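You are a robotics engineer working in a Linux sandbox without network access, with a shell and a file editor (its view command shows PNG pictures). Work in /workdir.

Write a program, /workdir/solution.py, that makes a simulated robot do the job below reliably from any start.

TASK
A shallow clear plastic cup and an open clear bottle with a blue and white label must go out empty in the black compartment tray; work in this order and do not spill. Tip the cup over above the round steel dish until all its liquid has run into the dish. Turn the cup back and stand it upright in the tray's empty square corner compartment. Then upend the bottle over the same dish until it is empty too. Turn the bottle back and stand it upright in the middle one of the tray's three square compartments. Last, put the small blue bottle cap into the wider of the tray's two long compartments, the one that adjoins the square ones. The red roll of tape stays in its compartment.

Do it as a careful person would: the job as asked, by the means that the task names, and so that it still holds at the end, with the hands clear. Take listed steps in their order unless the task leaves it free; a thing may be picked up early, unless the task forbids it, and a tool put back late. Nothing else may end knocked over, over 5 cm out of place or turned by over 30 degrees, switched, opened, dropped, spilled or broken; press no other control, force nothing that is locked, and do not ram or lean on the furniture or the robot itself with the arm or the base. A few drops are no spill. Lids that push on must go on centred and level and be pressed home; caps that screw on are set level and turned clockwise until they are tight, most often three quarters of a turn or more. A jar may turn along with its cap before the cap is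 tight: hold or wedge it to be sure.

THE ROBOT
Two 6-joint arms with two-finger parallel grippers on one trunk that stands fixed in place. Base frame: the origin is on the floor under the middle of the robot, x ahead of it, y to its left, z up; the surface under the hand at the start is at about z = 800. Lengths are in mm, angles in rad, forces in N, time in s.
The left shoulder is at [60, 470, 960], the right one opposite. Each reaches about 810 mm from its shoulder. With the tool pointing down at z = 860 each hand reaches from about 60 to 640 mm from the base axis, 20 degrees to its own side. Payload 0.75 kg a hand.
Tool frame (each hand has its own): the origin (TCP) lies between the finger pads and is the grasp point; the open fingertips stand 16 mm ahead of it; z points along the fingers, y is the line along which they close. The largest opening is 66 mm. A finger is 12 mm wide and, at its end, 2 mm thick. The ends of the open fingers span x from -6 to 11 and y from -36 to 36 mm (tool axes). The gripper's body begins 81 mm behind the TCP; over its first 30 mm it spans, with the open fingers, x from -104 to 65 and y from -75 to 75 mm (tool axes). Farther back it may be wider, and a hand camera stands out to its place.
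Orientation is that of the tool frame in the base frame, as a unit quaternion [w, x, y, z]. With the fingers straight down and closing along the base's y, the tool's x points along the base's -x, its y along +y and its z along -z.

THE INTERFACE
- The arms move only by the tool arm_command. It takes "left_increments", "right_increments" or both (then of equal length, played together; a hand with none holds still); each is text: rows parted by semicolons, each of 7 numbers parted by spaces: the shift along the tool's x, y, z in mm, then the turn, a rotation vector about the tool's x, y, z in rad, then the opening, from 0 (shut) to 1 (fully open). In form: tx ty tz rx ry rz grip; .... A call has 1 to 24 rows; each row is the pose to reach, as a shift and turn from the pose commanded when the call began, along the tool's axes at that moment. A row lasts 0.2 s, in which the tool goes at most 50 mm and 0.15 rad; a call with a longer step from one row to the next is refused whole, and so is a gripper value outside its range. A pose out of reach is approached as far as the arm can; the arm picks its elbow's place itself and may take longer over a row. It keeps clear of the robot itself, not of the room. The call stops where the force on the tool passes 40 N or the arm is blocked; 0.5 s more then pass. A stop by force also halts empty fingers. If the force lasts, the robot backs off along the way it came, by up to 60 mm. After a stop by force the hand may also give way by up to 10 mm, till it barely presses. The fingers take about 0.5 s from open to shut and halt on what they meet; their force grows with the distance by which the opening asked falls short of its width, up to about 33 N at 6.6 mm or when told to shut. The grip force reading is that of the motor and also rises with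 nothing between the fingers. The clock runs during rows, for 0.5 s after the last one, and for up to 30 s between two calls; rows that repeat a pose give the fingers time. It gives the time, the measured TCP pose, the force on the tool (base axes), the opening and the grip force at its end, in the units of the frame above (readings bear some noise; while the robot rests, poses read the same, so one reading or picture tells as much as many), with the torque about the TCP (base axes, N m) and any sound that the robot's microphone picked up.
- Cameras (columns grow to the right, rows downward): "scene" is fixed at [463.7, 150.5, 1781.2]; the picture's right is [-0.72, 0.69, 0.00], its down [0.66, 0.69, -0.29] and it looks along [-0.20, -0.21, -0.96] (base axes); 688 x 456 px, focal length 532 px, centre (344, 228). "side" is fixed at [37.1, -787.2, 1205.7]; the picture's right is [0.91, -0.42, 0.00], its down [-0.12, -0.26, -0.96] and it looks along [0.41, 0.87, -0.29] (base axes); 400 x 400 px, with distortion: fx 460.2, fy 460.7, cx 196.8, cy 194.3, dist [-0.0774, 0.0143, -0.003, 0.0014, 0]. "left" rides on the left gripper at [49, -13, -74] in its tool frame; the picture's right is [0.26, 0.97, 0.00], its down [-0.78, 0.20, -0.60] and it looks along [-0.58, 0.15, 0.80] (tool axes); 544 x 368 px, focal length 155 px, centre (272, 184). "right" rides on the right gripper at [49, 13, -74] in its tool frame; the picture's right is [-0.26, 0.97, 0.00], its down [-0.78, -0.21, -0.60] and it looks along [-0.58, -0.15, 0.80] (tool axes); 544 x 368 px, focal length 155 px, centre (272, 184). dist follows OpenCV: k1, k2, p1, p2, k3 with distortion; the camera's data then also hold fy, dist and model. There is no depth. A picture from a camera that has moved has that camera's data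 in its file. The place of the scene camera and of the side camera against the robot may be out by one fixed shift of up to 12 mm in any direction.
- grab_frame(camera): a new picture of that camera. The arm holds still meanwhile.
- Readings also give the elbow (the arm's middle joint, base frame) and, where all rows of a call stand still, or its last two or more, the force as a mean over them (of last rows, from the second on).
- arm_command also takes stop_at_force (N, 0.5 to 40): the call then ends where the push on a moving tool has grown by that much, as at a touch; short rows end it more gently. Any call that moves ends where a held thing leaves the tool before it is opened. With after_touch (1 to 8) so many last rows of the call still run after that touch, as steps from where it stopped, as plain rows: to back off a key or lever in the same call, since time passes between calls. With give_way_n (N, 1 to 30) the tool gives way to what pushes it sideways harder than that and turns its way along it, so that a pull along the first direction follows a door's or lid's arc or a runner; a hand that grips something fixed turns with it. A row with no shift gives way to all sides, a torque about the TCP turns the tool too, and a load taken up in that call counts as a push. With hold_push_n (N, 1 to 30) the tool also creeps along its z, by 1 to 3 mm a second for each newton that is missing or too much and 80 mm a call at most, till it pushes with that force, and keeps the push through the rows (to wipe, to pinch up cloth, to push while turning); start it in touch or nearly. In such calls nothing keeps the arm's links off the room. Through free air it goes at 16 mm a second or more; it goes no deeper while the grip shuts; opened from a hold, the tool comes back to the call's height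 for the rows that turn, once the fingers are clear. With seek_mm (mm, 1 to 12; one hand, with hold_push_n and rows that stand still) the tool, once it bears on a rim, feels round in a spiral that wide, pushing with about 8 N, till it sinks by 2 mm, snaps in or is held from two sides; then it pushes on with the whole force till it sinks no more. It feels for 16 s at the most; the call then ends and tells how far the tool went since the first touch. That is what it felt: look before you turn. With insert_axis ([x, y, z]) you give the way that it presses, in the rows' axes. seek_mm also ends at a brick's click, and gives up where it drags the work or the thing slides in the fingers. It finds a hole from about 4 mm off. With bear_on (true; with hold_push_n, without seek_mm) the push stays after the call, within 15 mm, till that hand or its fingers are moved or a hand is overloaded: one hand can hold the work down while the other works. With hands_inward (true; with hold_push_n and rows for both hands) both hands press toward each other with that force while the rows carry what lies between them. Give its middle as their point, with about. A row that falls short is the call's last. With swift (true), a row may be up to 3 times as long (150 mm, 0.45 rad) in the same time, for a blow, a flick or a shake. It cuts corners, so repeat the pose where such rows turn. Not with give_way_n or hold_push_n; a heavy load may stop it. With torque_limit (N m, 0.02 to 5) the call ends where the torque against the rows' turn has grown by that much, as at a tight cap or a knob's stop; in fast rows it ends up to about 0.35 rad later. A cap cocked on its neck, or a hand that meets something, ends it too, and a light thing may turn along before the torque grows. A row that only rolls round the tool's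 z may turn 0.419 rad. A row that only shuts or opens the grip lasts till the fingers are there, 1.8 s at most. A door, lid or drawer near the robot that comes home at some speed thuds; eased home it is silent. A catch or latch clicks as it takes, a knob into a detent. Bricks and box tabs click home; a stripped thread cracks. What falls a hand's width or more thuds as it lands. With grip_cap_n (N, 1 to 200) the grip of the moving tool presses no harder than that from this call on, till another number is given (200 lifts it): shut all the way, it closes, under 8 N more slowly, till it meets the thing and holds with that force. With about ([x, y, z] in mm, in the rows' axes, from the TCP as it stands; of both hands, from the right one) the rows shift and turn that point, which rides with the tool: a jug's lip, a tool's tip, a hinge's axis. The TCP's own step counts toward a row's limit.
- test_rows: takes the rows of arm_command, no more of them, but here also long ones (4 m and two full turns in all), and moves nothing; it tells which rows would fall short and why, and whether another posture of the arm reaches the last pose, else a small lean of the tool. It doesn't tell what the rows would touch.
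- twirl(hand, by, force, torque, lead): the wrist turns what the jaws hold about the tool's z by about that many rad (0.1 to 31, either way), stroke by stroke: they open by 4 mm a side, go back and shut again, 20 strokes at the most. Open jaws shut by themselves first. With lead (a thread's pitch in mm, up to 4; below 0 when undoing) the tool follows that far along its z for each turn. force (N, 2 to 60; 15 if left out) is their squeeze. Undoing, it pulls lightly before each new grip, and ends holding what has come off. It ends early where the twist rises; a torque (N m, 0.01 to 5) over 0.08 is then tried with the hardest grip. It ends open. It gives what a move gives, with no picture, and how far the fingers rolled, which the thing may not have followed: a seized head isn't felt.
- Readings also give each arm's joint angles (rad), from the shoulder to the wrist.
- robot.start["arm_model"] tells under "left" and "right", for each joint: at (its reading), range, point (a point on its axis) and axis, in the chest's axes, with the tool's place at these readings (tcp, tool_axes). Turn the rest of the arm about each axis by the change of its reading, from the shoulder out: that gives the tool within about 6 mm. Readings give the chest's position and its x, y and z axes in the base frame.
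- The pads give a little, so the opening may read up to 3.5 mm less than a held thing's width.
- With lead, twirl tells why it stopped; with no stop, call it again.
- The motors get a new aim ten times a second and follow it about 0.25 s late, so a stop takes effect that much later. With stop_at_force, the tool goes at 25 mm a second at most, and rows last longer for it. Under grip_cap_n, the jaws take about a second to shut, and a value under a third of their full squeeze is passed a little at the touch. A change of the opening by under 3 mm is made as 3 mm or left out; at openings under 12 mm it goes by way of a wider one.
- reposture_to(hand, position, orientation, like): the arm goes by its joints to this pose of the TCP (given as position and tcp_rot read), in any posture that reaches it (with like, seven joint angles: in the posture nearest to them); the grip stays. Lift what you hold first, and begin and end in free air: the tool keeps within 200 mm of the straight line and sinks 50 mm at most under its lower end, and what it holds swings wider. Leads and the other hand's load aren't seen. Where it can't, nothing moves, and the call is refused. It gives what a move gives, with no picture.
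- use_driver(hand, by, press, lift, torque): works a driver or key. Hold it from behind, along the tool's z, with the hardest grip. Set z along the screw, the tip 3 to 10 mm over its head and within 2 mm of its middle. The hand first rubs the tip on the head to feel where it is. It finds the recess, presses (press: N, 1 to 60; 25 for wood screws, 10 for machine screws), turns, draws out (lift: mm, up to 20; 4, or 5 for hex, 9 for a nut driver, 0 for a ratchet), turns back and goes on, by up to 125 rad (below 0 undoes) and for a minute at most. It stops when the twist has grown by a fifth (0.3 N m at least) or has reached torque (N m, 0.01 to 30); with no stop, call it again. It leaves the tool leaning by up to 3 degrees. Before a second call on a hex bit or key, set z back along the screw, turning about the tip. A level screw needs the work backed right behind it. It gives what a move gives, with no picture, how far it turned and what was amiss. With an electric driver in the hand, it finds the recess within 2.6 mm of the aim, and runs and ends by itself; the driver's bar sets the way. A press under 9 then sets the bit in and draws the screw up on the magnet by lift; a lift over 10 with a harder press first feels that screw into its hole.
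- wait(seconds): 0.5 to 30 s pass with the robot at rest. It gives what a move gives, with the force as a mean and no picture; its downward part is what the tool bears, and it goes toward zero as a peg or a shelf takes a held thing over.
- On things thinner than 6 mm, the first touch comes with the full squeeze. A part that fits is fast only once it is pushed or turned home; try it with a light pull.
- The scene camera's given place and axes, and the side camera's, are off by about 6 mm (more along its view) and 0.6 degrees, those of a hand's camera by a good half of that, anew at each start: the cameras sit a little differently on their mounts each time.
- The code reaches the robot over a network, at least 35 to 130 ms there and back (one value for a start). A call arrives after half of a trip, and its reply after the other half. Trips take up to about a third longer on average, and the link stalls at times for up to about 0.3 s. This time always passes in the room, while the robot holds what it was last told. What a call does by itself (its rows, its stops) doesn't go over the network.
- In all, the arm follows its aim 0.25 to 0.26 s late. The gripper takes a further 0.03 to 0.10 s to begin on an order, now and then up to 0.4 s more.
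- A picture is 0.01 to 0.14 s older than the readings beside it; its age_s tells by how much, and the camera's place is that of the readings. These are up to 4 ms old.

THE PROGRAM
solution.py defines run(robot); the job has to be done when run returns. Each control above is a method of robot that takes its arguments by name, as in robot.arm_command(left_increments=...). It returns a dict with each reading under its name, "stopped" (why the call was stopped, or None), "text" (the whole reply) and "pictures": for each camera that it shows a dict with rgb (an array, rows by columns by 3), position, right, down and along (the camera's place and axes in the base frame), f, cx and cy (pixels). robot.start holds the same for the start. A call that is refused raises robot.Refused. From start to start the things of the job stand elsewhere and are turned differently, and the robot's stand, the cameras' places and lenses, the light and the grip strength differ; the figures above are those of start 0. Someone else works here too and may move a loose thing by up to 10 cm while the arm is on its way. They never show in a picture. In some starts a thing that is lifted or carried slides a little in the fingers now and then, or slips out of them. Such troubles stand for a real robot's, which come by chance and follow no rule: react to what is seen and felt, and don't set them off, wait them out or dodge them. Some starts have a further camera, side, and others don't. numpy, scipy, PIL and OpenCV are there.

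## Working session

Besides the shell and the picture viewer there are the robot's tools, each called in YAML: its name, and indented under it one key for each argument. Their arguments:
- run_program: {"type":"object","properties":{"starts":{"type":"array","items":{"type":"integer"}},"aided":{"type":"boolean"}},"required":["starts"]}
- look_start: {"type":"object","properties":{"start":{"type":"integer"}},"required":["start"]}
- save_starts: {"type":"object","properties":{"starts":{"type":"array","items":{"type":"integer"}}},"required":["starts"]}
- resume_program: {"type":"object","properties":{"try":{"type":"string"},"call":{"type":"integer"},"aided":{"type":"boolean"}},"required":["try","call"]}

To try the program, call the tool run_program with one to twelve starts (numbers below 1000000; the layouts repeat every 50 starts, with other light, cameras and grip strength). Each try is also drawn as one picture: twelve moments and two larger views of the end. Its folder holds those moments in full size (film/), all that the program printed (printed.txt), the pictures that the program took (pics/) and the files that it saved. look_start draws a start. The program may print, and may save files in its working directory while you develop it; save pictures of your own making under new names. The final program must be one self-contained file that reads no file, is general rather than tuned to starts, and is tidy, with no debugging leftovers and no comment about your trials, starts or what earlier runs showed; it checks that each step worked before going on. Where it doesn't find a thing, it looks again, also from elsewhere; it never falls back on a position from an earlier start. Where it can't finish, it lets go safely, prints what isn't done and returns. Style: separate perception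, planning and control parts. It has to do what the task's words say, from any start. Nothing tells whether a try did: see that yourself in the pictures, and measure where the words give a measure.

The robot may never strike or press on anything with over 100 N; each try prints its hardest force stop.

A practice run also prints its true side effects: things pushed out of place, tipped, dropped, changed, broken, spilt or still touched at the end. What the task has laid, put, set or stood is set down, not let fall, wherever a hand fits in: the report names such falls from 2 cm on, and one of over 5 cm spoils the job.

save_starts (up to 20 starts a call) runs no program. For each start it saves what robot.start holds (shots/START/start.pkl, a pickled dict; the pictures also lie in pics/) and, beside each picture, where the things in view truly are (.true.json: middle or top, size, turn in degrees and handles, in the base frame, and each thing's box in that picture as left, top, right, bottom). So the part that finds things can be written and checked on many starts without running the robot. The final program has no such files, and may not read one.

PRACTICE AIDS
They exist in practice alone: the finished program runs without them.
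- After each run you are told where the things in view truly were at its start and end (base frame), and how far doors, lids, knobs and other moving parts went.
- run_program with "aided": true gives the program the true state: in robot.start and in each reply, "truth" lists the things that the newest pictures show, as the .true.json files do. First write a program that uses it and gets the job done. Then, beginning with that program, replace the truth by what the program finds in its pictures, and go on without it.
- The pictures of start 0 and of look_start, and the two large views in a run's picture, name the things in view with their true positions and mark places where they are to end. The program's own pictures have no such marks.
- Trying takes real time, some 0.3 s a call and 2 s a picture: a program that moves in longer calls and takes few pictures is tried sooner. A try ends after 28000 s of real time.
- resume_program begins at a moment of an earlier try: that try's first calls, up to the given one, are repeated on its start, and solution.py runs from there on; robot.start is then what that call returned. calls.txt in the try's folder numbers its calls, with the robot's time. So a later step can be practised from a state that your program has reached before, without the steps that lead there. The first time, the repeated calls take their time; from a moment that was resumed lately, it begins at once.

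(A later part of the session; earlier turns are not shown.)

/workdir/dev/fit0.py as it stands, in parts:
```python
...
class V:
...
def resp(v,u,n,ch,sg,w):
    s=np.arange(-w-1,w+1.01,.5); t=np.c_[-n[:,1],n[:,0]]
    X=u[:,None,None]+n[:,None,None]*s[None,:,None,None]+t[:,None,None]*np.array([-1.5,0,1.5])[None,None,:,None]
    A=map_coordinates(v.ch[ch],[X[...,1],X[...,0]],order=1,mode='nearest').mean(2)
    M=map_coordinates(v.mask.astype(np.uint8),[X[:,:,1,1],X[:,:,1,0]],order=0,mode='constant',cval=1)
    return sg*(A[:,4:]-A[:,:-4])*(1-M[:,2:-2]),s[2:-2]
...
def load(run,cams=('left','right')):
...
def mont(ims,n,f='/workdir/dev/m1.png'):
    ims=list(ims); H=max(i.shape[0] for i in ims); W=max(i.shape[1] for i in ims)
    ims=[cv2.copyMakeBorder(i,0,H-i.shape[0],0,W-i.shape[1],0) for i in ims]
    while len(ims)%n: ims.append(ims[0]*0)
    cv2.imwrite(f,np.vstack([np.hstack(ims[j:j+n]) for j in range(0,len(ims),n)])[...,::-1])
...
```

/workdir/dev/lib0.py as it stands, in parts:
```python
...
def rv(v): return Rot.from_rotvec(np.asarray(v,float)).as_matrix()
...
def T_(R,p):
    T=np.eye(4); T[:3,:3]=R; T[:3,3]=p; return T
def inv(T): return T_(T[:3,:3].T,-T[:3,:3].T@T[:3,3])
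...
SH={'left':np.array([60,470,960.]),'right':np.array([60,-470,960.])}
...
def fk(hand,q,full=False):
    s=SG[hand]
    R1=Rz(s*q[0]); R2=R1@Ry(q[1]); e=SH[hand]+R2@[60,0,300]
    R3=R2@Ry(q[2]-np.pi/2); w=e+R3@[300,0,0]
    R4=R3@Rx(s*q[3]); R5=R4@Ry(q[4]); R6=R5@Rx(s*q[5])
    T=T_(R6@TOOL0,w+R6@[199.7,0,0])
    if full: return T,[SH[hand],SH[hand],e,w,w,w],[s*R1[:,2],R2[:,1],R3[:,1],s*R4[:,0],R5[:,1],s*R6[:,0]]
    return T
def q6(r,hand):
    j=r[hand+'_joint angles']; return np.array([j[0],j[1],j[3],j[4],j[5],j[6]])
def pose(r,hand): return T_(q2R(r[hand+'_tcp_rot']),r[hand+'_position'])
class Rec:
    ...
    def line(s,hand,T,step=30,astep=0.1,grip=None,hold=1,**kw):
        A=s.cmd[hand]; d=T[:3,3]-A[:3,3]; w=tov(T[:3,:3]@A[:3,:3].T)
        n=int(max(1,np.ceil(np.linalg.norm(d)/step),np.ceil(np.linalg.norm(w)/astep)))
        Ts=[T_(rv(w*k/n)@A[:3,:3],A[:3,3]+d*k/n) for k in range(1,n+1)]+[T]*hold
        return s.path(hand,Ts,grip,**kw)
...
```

View /workdir/dev/m1.png

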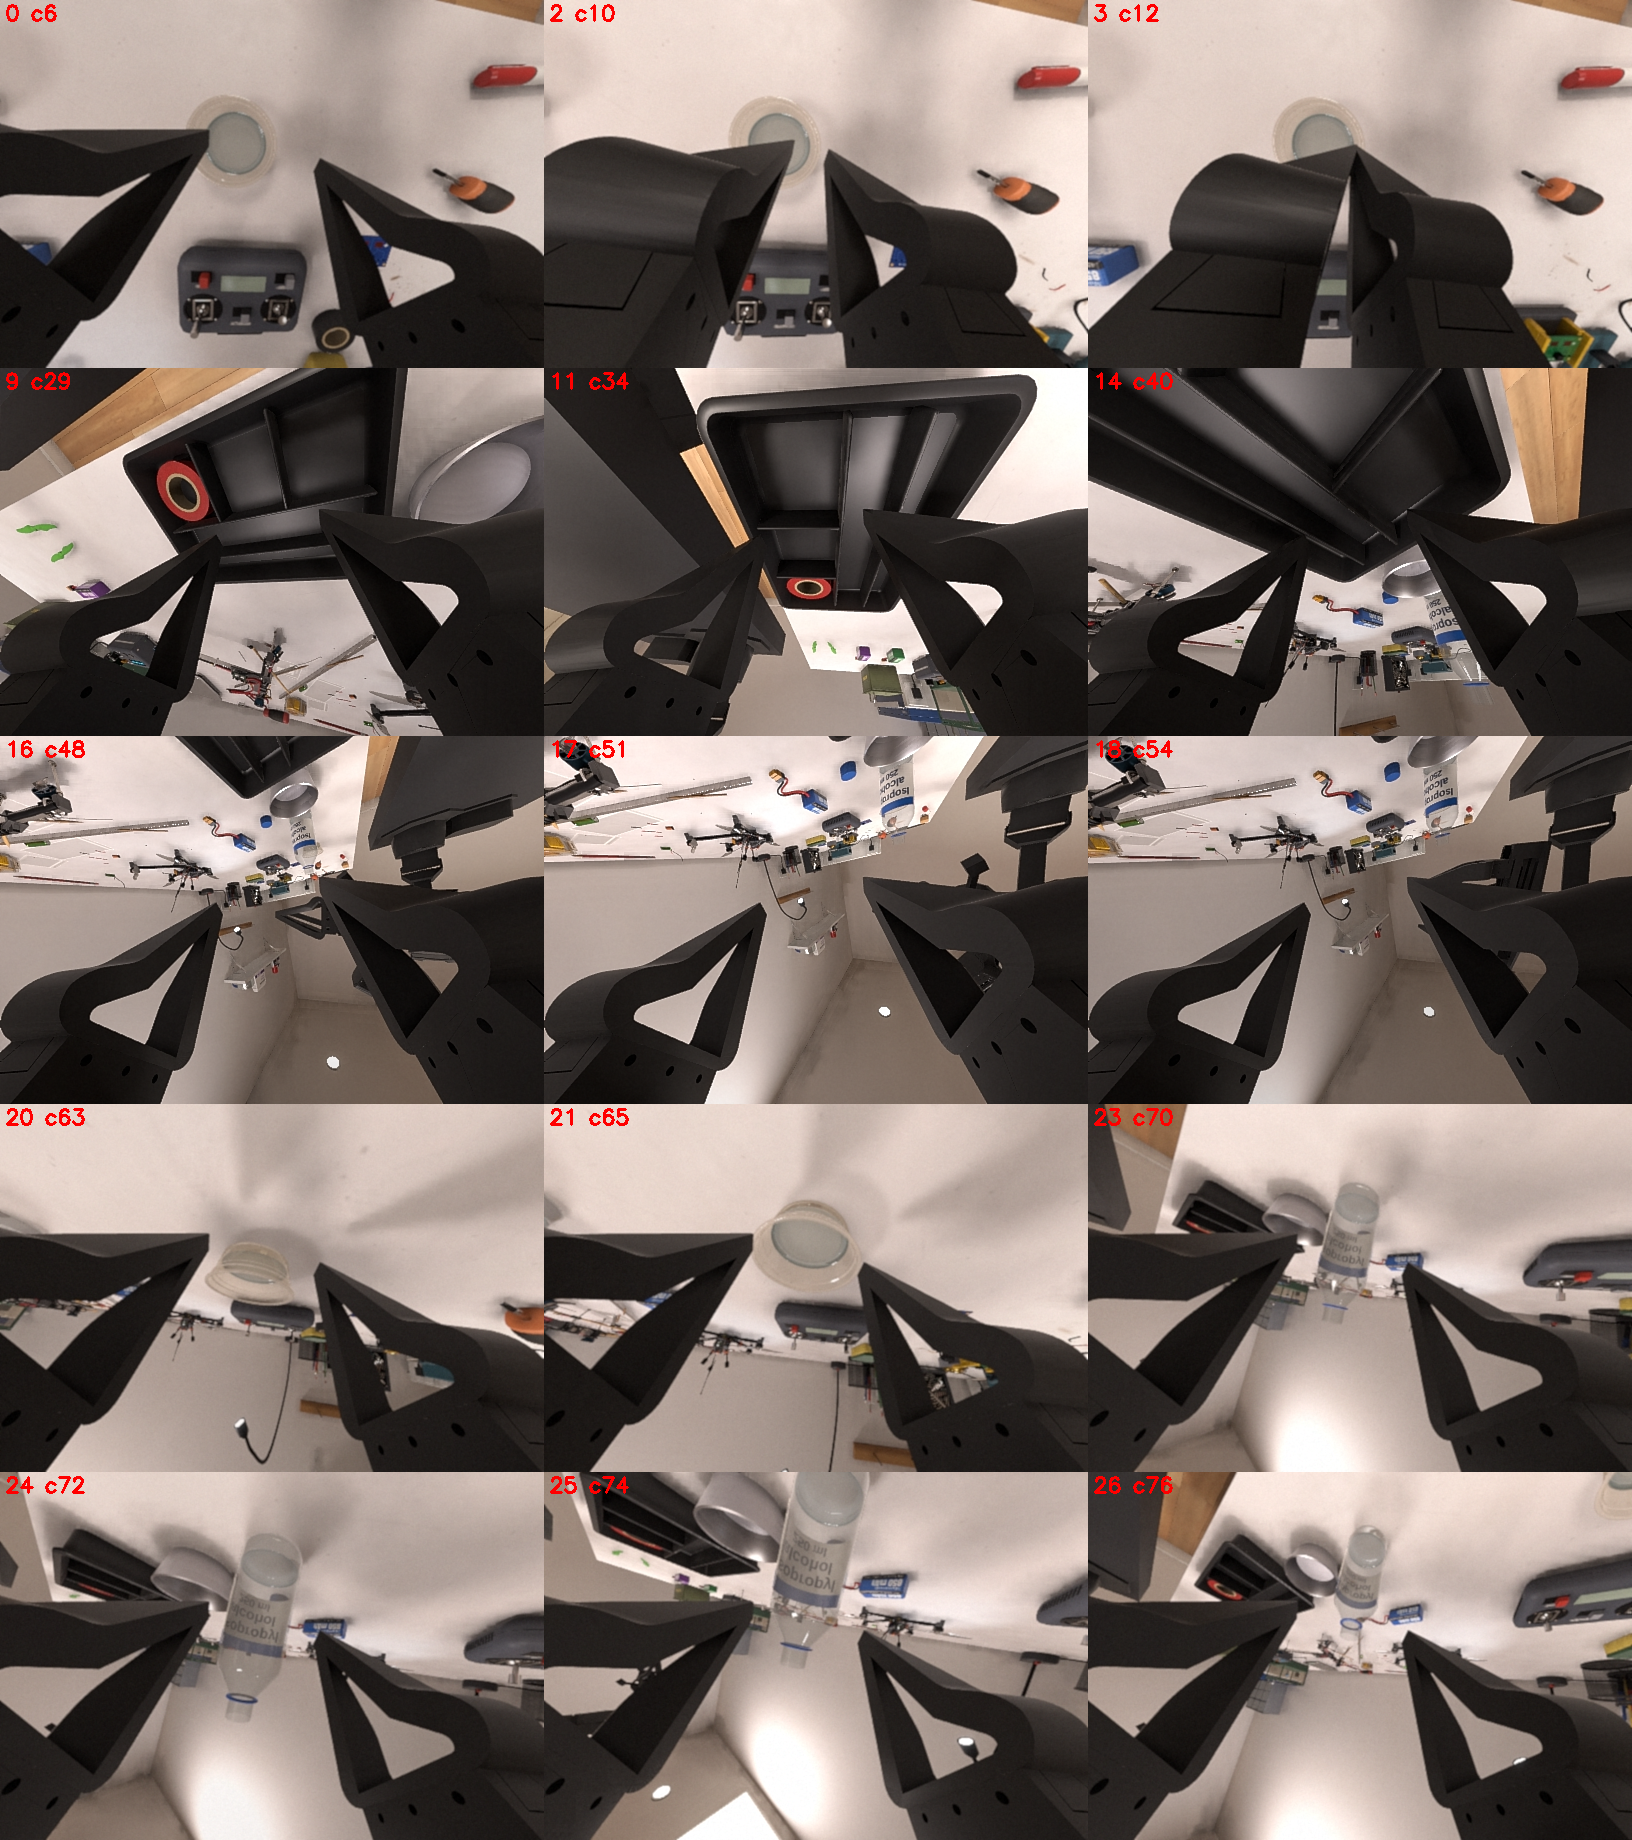

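```bash
cd /workdir/dev; cat > a4.py <<'E'
from fit0 import *
def grav(hand,q):
    T,pt,ax=fk(hand,q,True)
    ms=[(0.8,(pt[1]+pt[2])/2+(pt[2]-pt[1])*.2),(0.32+0.41,pt[2]+(pt[3]-pt[2])*.6),(0.12,pt[3]+T[:3,2]*40),(0.6,(T@[-18,0,-100,1])[:3])]
    first=[0,0,1,2,2,3]
    return np.array([sum(ax[j]@np.cross(c-pt[j],[0,0,-9.81e-3*m]) for m,c in ms[first[j]:]) for j in range(6)])
for run,hand in (('004_start0','left'),('004_start4','left'),('004_start4','right'),('004_start6','left'),('004_start6','right'),('005_start6','left'),('005_start6','right')):
    L=pickle.load(open(f'../runs/{run}/log.pkl','rb')); D=[]
    for d in L:
        if d['stopped']: break
        if 'qcmd' in d and d['qcmd'][0]==hand:
            h,qa,qb=d['qcmd']
            if qb[2]>0.55: D.append((qb-qa,q6(d,h)-qb,grav(h,qb)))
    dq,e,tau=[np.array([d[i] for d in D]) for i in range(3)]
    s=f'{run} {hand} n={len(D)} '
    for j in range(6):
        ok=abs(dq[:,j])>.07
        if ok.sum()<4: continue
        sg=np.sign(dq[ok,j])
        A=np.c_[tau[ok,j],-sg*tau[ok,j]] if j in (1,2) else np.c_[tau[ok,j],-sg]
        c=np.linalg.lstsq(A,e[ok,j]*1000,rcond=None)[0]; s+=f'| j{j} {c[0]:.1f} {c[1]:.1f} sd {np.std(A@c-e[ok,j]*1000):.1f} '
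    print(s)
    if run=='004_start6' and hand=='left':
        for j in (1,2): print(sorted([(round(float(a),2),round(float(b*1000)),round(float(c),1)) for a,b,c in zip(dq[:,j],e[:,j],tau[:,j])]))
E
python3 a4.py
```

```text
004_start0 left n=10 | j0 0.0 2.7 sd 0.8 | j1 3.7 3.4 sd 2.8 | j2 2.4 3.2 sd 4.8 | j3 34.4 1.9 sd 2.4 | j4 -0.1 6.1 sd 4.4 | j5 57.1 4.5 sd 2.5 
004_start4 left n=22 | j0 0.0 4.5 sd 2.7 | j1 4.2 3.3 sd 4.1 | j2 0.7 1.5 sd 5.8 | j3 8.1 3.6 sd 4.1 | j4 11.5 3.1 sd 4.7 | j5 -1.6 3.1 sd 5.0 
004_start4 right n=9 | j0 0.0 3.0 sd 1.9 | j1 4.5 3.7 sd 2.8 | j2 1.1 2.3 sd 4.3 | j3 61.2 -0.8 sd 2.4 | j4 18.2 5.6 sd 3.1 | j5 283.3 9.1 sd 2.6 
004_start6 left n=22 | j0 0.0 3.5 sd 1.1 | j1 4.0 3.1 sd 2.2 | j2 1.3 2.2 sd 2.5 | j3 16.8 1.9 sd 2.7 | j4 8.8 2.9 sd 3.6 | j5 3.7 2.4 sd 2.5 
[(-0.51, 45, 6.4), (-0.44, 40, 5.6), (-0.41, 26, 3.0), (-0.31, 39, 5.4), (-0.3, 30, 3.8), (-0.27, 31, 3.8), (-0.26, 44, 6.5), (-0.2, 43, 5.8), (-0.18, 43, 6.4), (-0.11, 41, 6.4), (-0.08, 38, 5.5), (-0.02, 26, 7.4), (0.03, 18, 6.5), (0.04, 4, 6.1), (0.11, 8, 7.2), (0.12, 8, 7.1), (0.12, 8, 7.1), (0.14, 5, 6.4), (0.2, 7, 7.5), (0.37, 4, 5.9), (0.79, 8, 7.8), (0.86, 6, 8.0)]
[(-1.23, 14, 3.5), (-0.72, 16, 3.9), (-0.66, 13, 3.6), (-0.3, 14, 3.8), (-0.25, 12, 3.8), (-0.17, 13, 3.4), (-0.11, 10, 3.8), (-0.09, 10, 3.7), (-0.06, 10, 3.7), (0.01, -3, 3.6), (0.05, -5, 3.7), (0.12, -4, 3.6), (0.18, -3, 3.8), (0.18, 1, 3.7), (0.19, 2, 3.7), (0.23, -4, 3.3), (0.32, -6, 3.7), (0.42, -2, 3.7), (0.53, -6, 3.8), (0.63, -2, 3.8), (0.66, -7, 3.7), (0.93, -5, 3.7)]
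004_start6 right n=9 | j0 0.0 3.3 sd 2.2 | j1 4.0 3.2 sd 2.3 | j2 2.1 1.4 sd 2.9 | j3 0.2 0.6 sd 2.4 | j4 -4.2 2.4 sd 2.4 | j5 -213.0 0.2 sd 3.5 
005_start6 left n=15 | j0 0.0 2.0 sd 1.1 | j1 4.7 4.1 sd 2.2 | j2 1.4 2.2 sd 2.1 | j4 5.6 4.4 sd 2.0 
005_start6 right n=15 | j0 0.0 2.8 sd 1.0 | j1 3.8 3.2 sd 3.9 | j2 1.7 2.3 sd 1.7 | j4 12.9 3.6 sd 1.8 | j5 65.7 4.9 sd 2.8 
```

```bash
cd /workdir/dev; cat > a5.py <<'E'
from fit0 import *
W,Vs=load('005_start6')
def cr(v,x,y,w,h,z,gain=1):
    c=v.rgb[y-h:y+h,x-w:x+w].astype(np.float32); m=np.median(c.reshape(-1,3),0); c=np.clip((c-m)*gain+(m if gain==1 else 170),0,255).astype(np.uint8)
    return cv2.resize(c,None,fx=z,fy=z,interpolation=cv2.INTER_CUBIC)
W0,V0=load('003_start0')
ims=[cr(Vs[20],250,168,60,50,5,2.5),cr(Vs[21],265,140,60,50,5,2.5),cr(V0[9],274,106,75,63,4,2.5),cr(Vs[24],255,155,75,100,4,1.5),cr(Vs[25],275,100,75,100,4,1.5),cr(V0[7],120,100,75,100,4,1.5)]
cv2.imwrite('m1.png',np.vstack([np.hstack([i[:500] for i in ims[:3]]),np.hstack(ims[3:])])[...,::-1])
E
python3 a5.py
```

```text
(no output)
```

View /workdir/dev/m1.png

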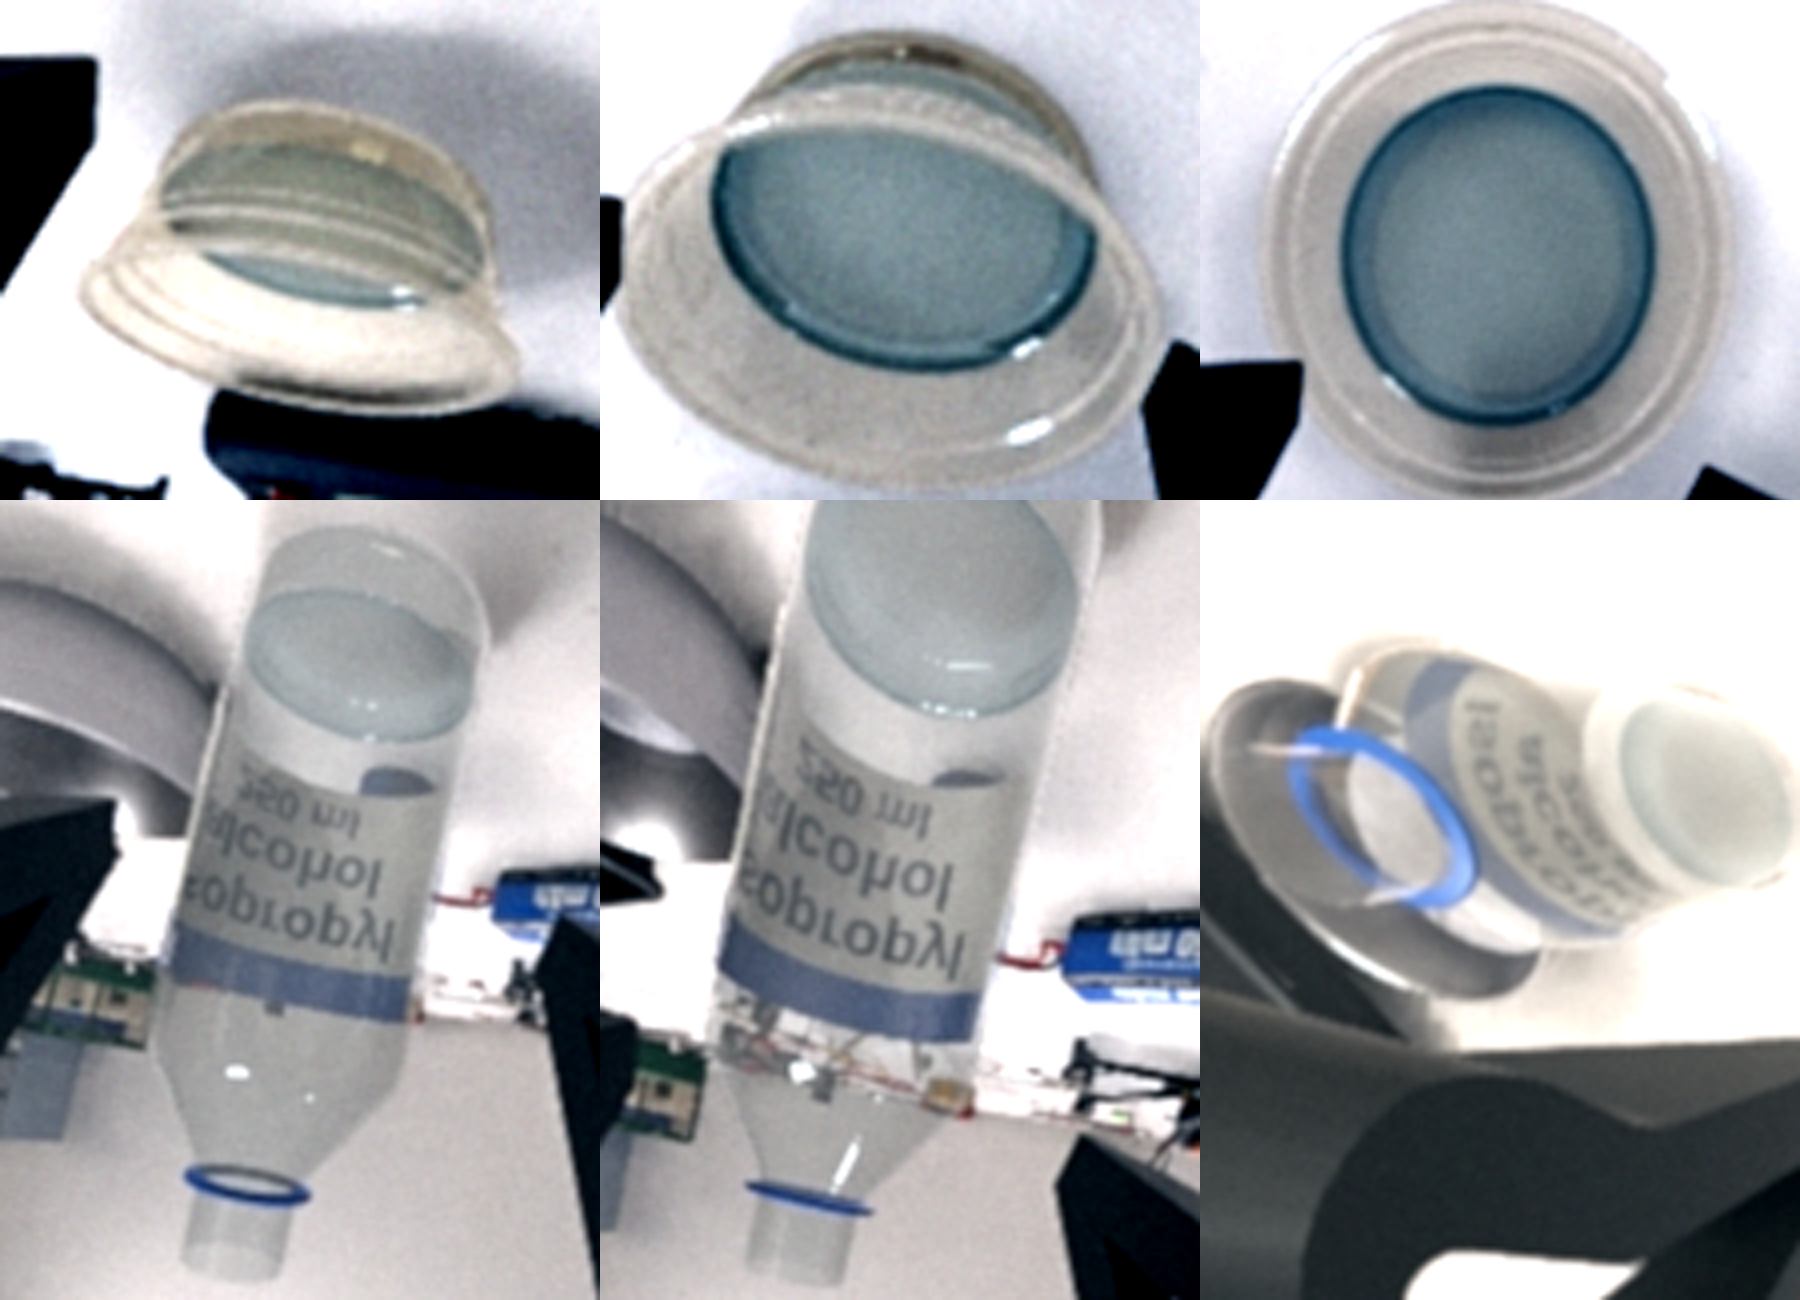

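```bash
cd /workdir/dev; cat > a6.py <<'E'
from fit0 import *
W,Vs=load('005_start6')
ims=[]
for k in (0,1,4,5):
    v=Vs[k]; c=(255*(v.rgb[100:368,100:450]/255.)**.5).astype(np.uint8); c=cv2.resize(c,None,fx=2.4,fy=2.4,interpolation=cv2.INTER_CUBIC)
    for x in range(100,450,50): cv2.line(c,(int((x-100+.5)*2.4),0),(int((x-100+.5)*2.4),700),(0,255,0),1); cv2.putText(c,str(x),(int((x-100)*2.4),12),0,.4,(255,0,0))
    for y in range(100,368,50): cv2.line(c,(0,int((y-100+.5)*2.4)),(900,int((y-100+.5)*2.4)),(0,255,0),1); cv2.putText(c,str(y),(0,int((y-100)*2.4)),0,.4,(255,0,0))
    ims.append(c)
mont(ims,2)
for h in SH:
    X=[inv(fk(h,v.q))@v.T0 for v in Vs if v.hand==h]; X2=[inv(pose(v.r,h))@v.T0 for v in Vs if v.hand==h]
    print(np.mean(X,0).round(3).tolist(),np.std(X,0)[:3,3],np.std(X2,0)[:3,3])
E
python3 a6.py
```

```text
[[0.257, -0.776, -0.576, 49.178], [0.966, 0.206, 0.154, -12.755], [-0.001, -0.597, 0.803, -73.076], [0.0, 0.0, 0.0, 1.0]] [0.48 0.24 0.37] [0.58 0.11 0.21]
[[-0.257, -0.775, -0.577, 48.834], [0.967, -0.206, -0.153, 13.056], [-0.0, -0.597, 0.802, -73.728], [0.0, 0.0, 0.0, 1.0]] [0.34 0.35 0.27] [0.24 0.2  0.17]
```

View /workdir/dev/m1.png

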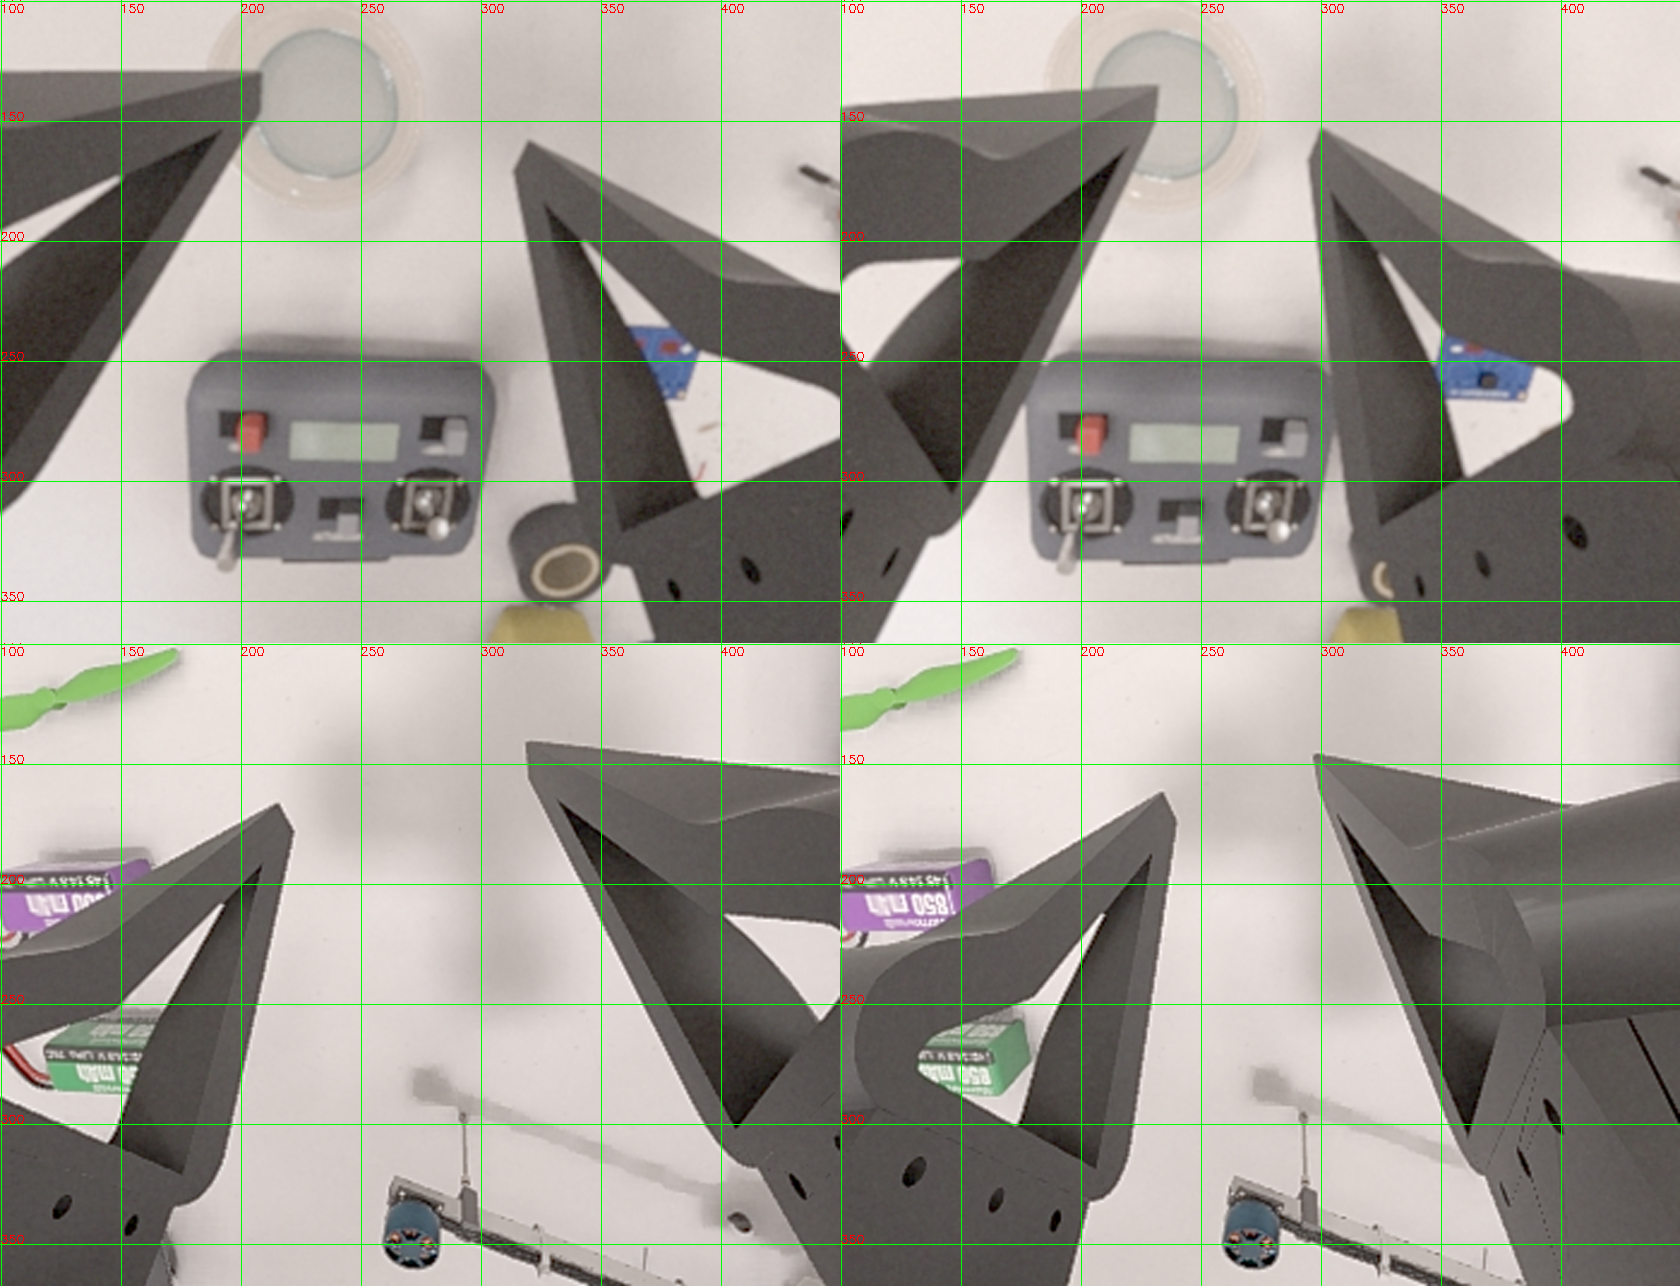

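```bash
cd /workdir/dev; cat > a7.py <<'E'
from fit0 import *
W,Vs=load('005_start6')
def eye(h):
    s=1 if h=='left' else -1
    M=np.array([[.257*s,-.776,-.577],[.966,.206*s,.153*s],[0,-.597,.802]]); u,_,v=np.linalg.svd(M); return T_(u@v,[49,-12.9*s,-73.4])
pts={0:[(208.5,129.5),(208.5,146.5),(100,129.5),(110,299),(320,158.5),(313.5,171),(400,202),(340,310)],
     1:[(232,135),(231,151),(100,144),(156,308),(300,153),(295,166),(400,208),(311,318)],
     4:[(215.5,166.5),(222,178),(100,226),(193,317),(318.5,140.5),(319.5,155.5),(450,154.5),(398,302)],
     5:[(234,161.5),(239.5,174),(150,208),(220,316),(297,145.5),(298,158),(400,166),(360,312)]}
def proj(T,P): X=(P-T[:3,3])@T[:3,:3]; return X[...,:2]/X[...,2:]*155.1+[271.5,183.5]
def fing(p,gap,s): P=p.reshape(4,3).copy(); P[:,1]=s*(P[:,1]+gap/2); return P
def cam(h,e): X=eye(h); return T_(rv(e[3:])@X[:3,:3],X[:3,3]+e[:3])
def ld(a,b,u): d=(b-a)/np.linalg.norm(b-a); return (u-a)[...,0]*d[1]-(u-a)[...,1]*d[0]
p0=np.array([7,1,16,-4,0,16,20,20,-25,-10,0,-45.])
def f(x):
    o=[]
    for k,U in pts.items():
        v=Vs[k]; T=cam(v.hand,x[12:18] if v.hand=='left' else x[18:]); U=np.array(U)
        for s,u in ((-1,U[:4]),(1,U[4:])):
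            a=proj(T,fing(x[:12],v.r[v.hand+'_finger_gap'],s)); o+=[*(a[0]-u[0]),*(a[1]-u[1]),ld(a[0],a[2],u[2]),ld(a[1],a[3],u[3])]
    return np.r_[o,(x[:12]-p0)/np.array([5,5,2,5,1,2,30,30,.1,30,2,.1]),x[12:]/np.tile([3,3,3,.005,.005,.005],2)]
r=least_squares(f,np.r_[p0,np.zeros(12)]); print(r.x[:12].reshape(4,3),r.x[12:],abs(r.fun[:48]).max()); p=r.x[:12]
D=[]
for k in (0,1,2,4,5,6): v=Vs[k]; v.gap=v.r[v.hand+'_finger_gap']; v.g=int(v.hand=='right'); D.append(v)
g=2
for i in range(40):
    s=pickle.load(open(f'../shots/{i}/start.pkl','rb'))
    for h in SH: v=V(s['pictures'][h]); v.hand=h; v.gap=66.0; v.g=g; g+=1; D.append(v)
E=np.zeros((g,6)); E[0]=r.x[12:18]; E[1]=r.x[18:]
def samples(p,gap):
    Q=[];Tn=[]
    for s in (-1,1):
        A,B,C,Dd=fing(p,gap,s)
        for a,b,us in ((C,A,np.linspace(.45,.95,7)),(A,B,[.35,.65]),(B,Dd,np.linspace(.06,.85,9))):
            for u in us: Q.append(a+(b-a)*u); Tn.append((b-a)/np.linalg.norm(b-a)*s)
    return np.array(Q),np.array(Tn)
def mt(v,p,e,w):
    T=cam(v.hand,e); Q,Tn=samples(p,v.gap); u=proj(T,Q); t=proj(T,Q+Tn*.1)-u; t/=np.linalg.norm(t,axis=1,keepdims=True); n=np.c_[-t[:,1],t[:,0]]
    v.mask[:]=False; r,s=resp(v,u,n,'L',1,w); j=np.clip((r*np.exp(-.3*(s/w)**2)).argmax(1),1,len(s)-2); i=np.arange(len(j)); a,b,c=r[i,j-1],r[i,j],r[i,j+1]
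    d=s[j]+.5*np.clip(.5*(a-c)/np.minimum(a-2*b+c,-1e-6),-1,1); return u+n*d[:,None],n,b>.12
sig=np.array([3,3,3,.005,.005,.005])
for w in (22,14,8,5,3,2,2,2):
    A=np.diag(1/np.array([5,5,5,5,5,5,30,30,.01,30,5,.01])**2); b=np.zeros(12); st={}
    for v in D:
        u,n,ok=mt(v,p,E[v.g],w); F=lambda p,e:((proj(cam(v.hand,e),samples(p,v.gap)[0])-u)*n).sum(1)
        for it in range(3 if v.g>1 else 1):
            e=F(p,E[v.g]); wt=ok/(1+(e/(w/4))**2)/(w/4)**2
            Je=np.array([(F(p,E[v.g]+np.eye(6)[k]*1e-4)-e)/1e-4 for k in range(6)]).T
            if v.g>1: E[v.g]-=np.linalg.solve(Je.T@(Je*wt[:,None])+np.diag(sig**-2.),Je.T@(wt*e)+E[v.g]/sig**2)
        e=F(p,E[v.g]); Jp=np.array([(F(p+np.eye(12)[k]*1e-4,E[v.g])-e)/1e-4 for k in range(12)]).T
        J=np.c_[Je,Jp]; H,gv=st.get(v.g,(np.diag(np.r_[sig**-2.,np.zeros(12)]),np.r_[E[v.g]/sig**2,np.zeros(12)])); st[v.g]=(H+J.T@(J*wt[:,None]),gv+J.T@(wt*e)); v.in_=(ok&(abs(e)<.7)).sum()
    if w<6:
        for k,(H,gv) in st.items(): K=H[6:,:6]@np.linalg.inv(H[:6,:6]); A+=H[6:,6:]-K@H[:6,6:]; b+=gv[6:]-K@gv[:6]
        dp=-np.linalg.solve(A,b); p=p+dp
        for k,(H,gv) in st.items(): E[k]-=np.linalg.solve(H[:6,:6],gv[:6]+H[:6,6:]@dp)
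print(p.reshape(4,3)); print([int(v.in_) for v in D]); print(E[:2]); print('mean',E[2::2].mean(0),E[3::2].mean(0),'sd',E[2:].std(0)*[1,1,1,57,57,57]); print(E[2:14:2,:3], abs(E[:,:3]).max(0))
E
time python3 a7.py
```

```text
[[  9.75   0.53  15.61]
 [  0.71  -0.    14.61]
 [ 19.27  15.52 -25.  ]
 [-20.36   6.05 -45.  ]] [-3.66  5.85  2.81  0.   -0.   -0.    1.09  1.68 -0.18 -0.01  0.   -0.  ] 2.432989101228152
[[  8.65   0.65  17.88]
 [ -0.99   0.21  16.42]
 [ 17.17  20.19 -25.  ]
 [-22.53   5.96 -45.  ]]
[36, 35, 34, 36, 36, 34, 35, 30, 34, 34, 34, 35, 34, 29, 33, 32, 34, 36, 32, 30, 33, 30, 31, 31, 34, 29, 34, 28, 36, 31, 34, 33, 35, 31, 34, 33, 34, 30, 36, 32, 36, 27, 36, 31, 35, 32, 34, 33, 34, 31, 31, 32, 35, 34, 33, 35, 35, 31, 34, 31, 33, 30, 34, 29, 34, 33, 35, 25, 32, 31, 32, 29, 33, 31, 30, 32, 34, 27, 34, 30, 35, 29, 35, 30, 33, 35]
[[-5.24  5.54  3.64 -0.    0.   -0.  ]
 [ 0.09  2.2   1.12 -0.    0.   -0.  ]]
mean [-0.01  0.38 -0.71  0.   -0.   -0.  ] [ 0.14  0.89  0.6   0.   -0.    0.  ] sd [2.42 2.15 3.08 0.13 0.07 0.16]
[[-2.45 -0.83 -2.46]
 [-0.55 -0.23  3.71]
 [-0.8   2.28  2.02]
 [ 0.51  0.85 -0.91]
 [ 1.43 -1.99 -4.31]
 [ 0.72 -0.29 -0.88]] [5.82 5.54 7.55]
real	0m19.047s
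user	0m17.145s
sys	0m1.513s
```

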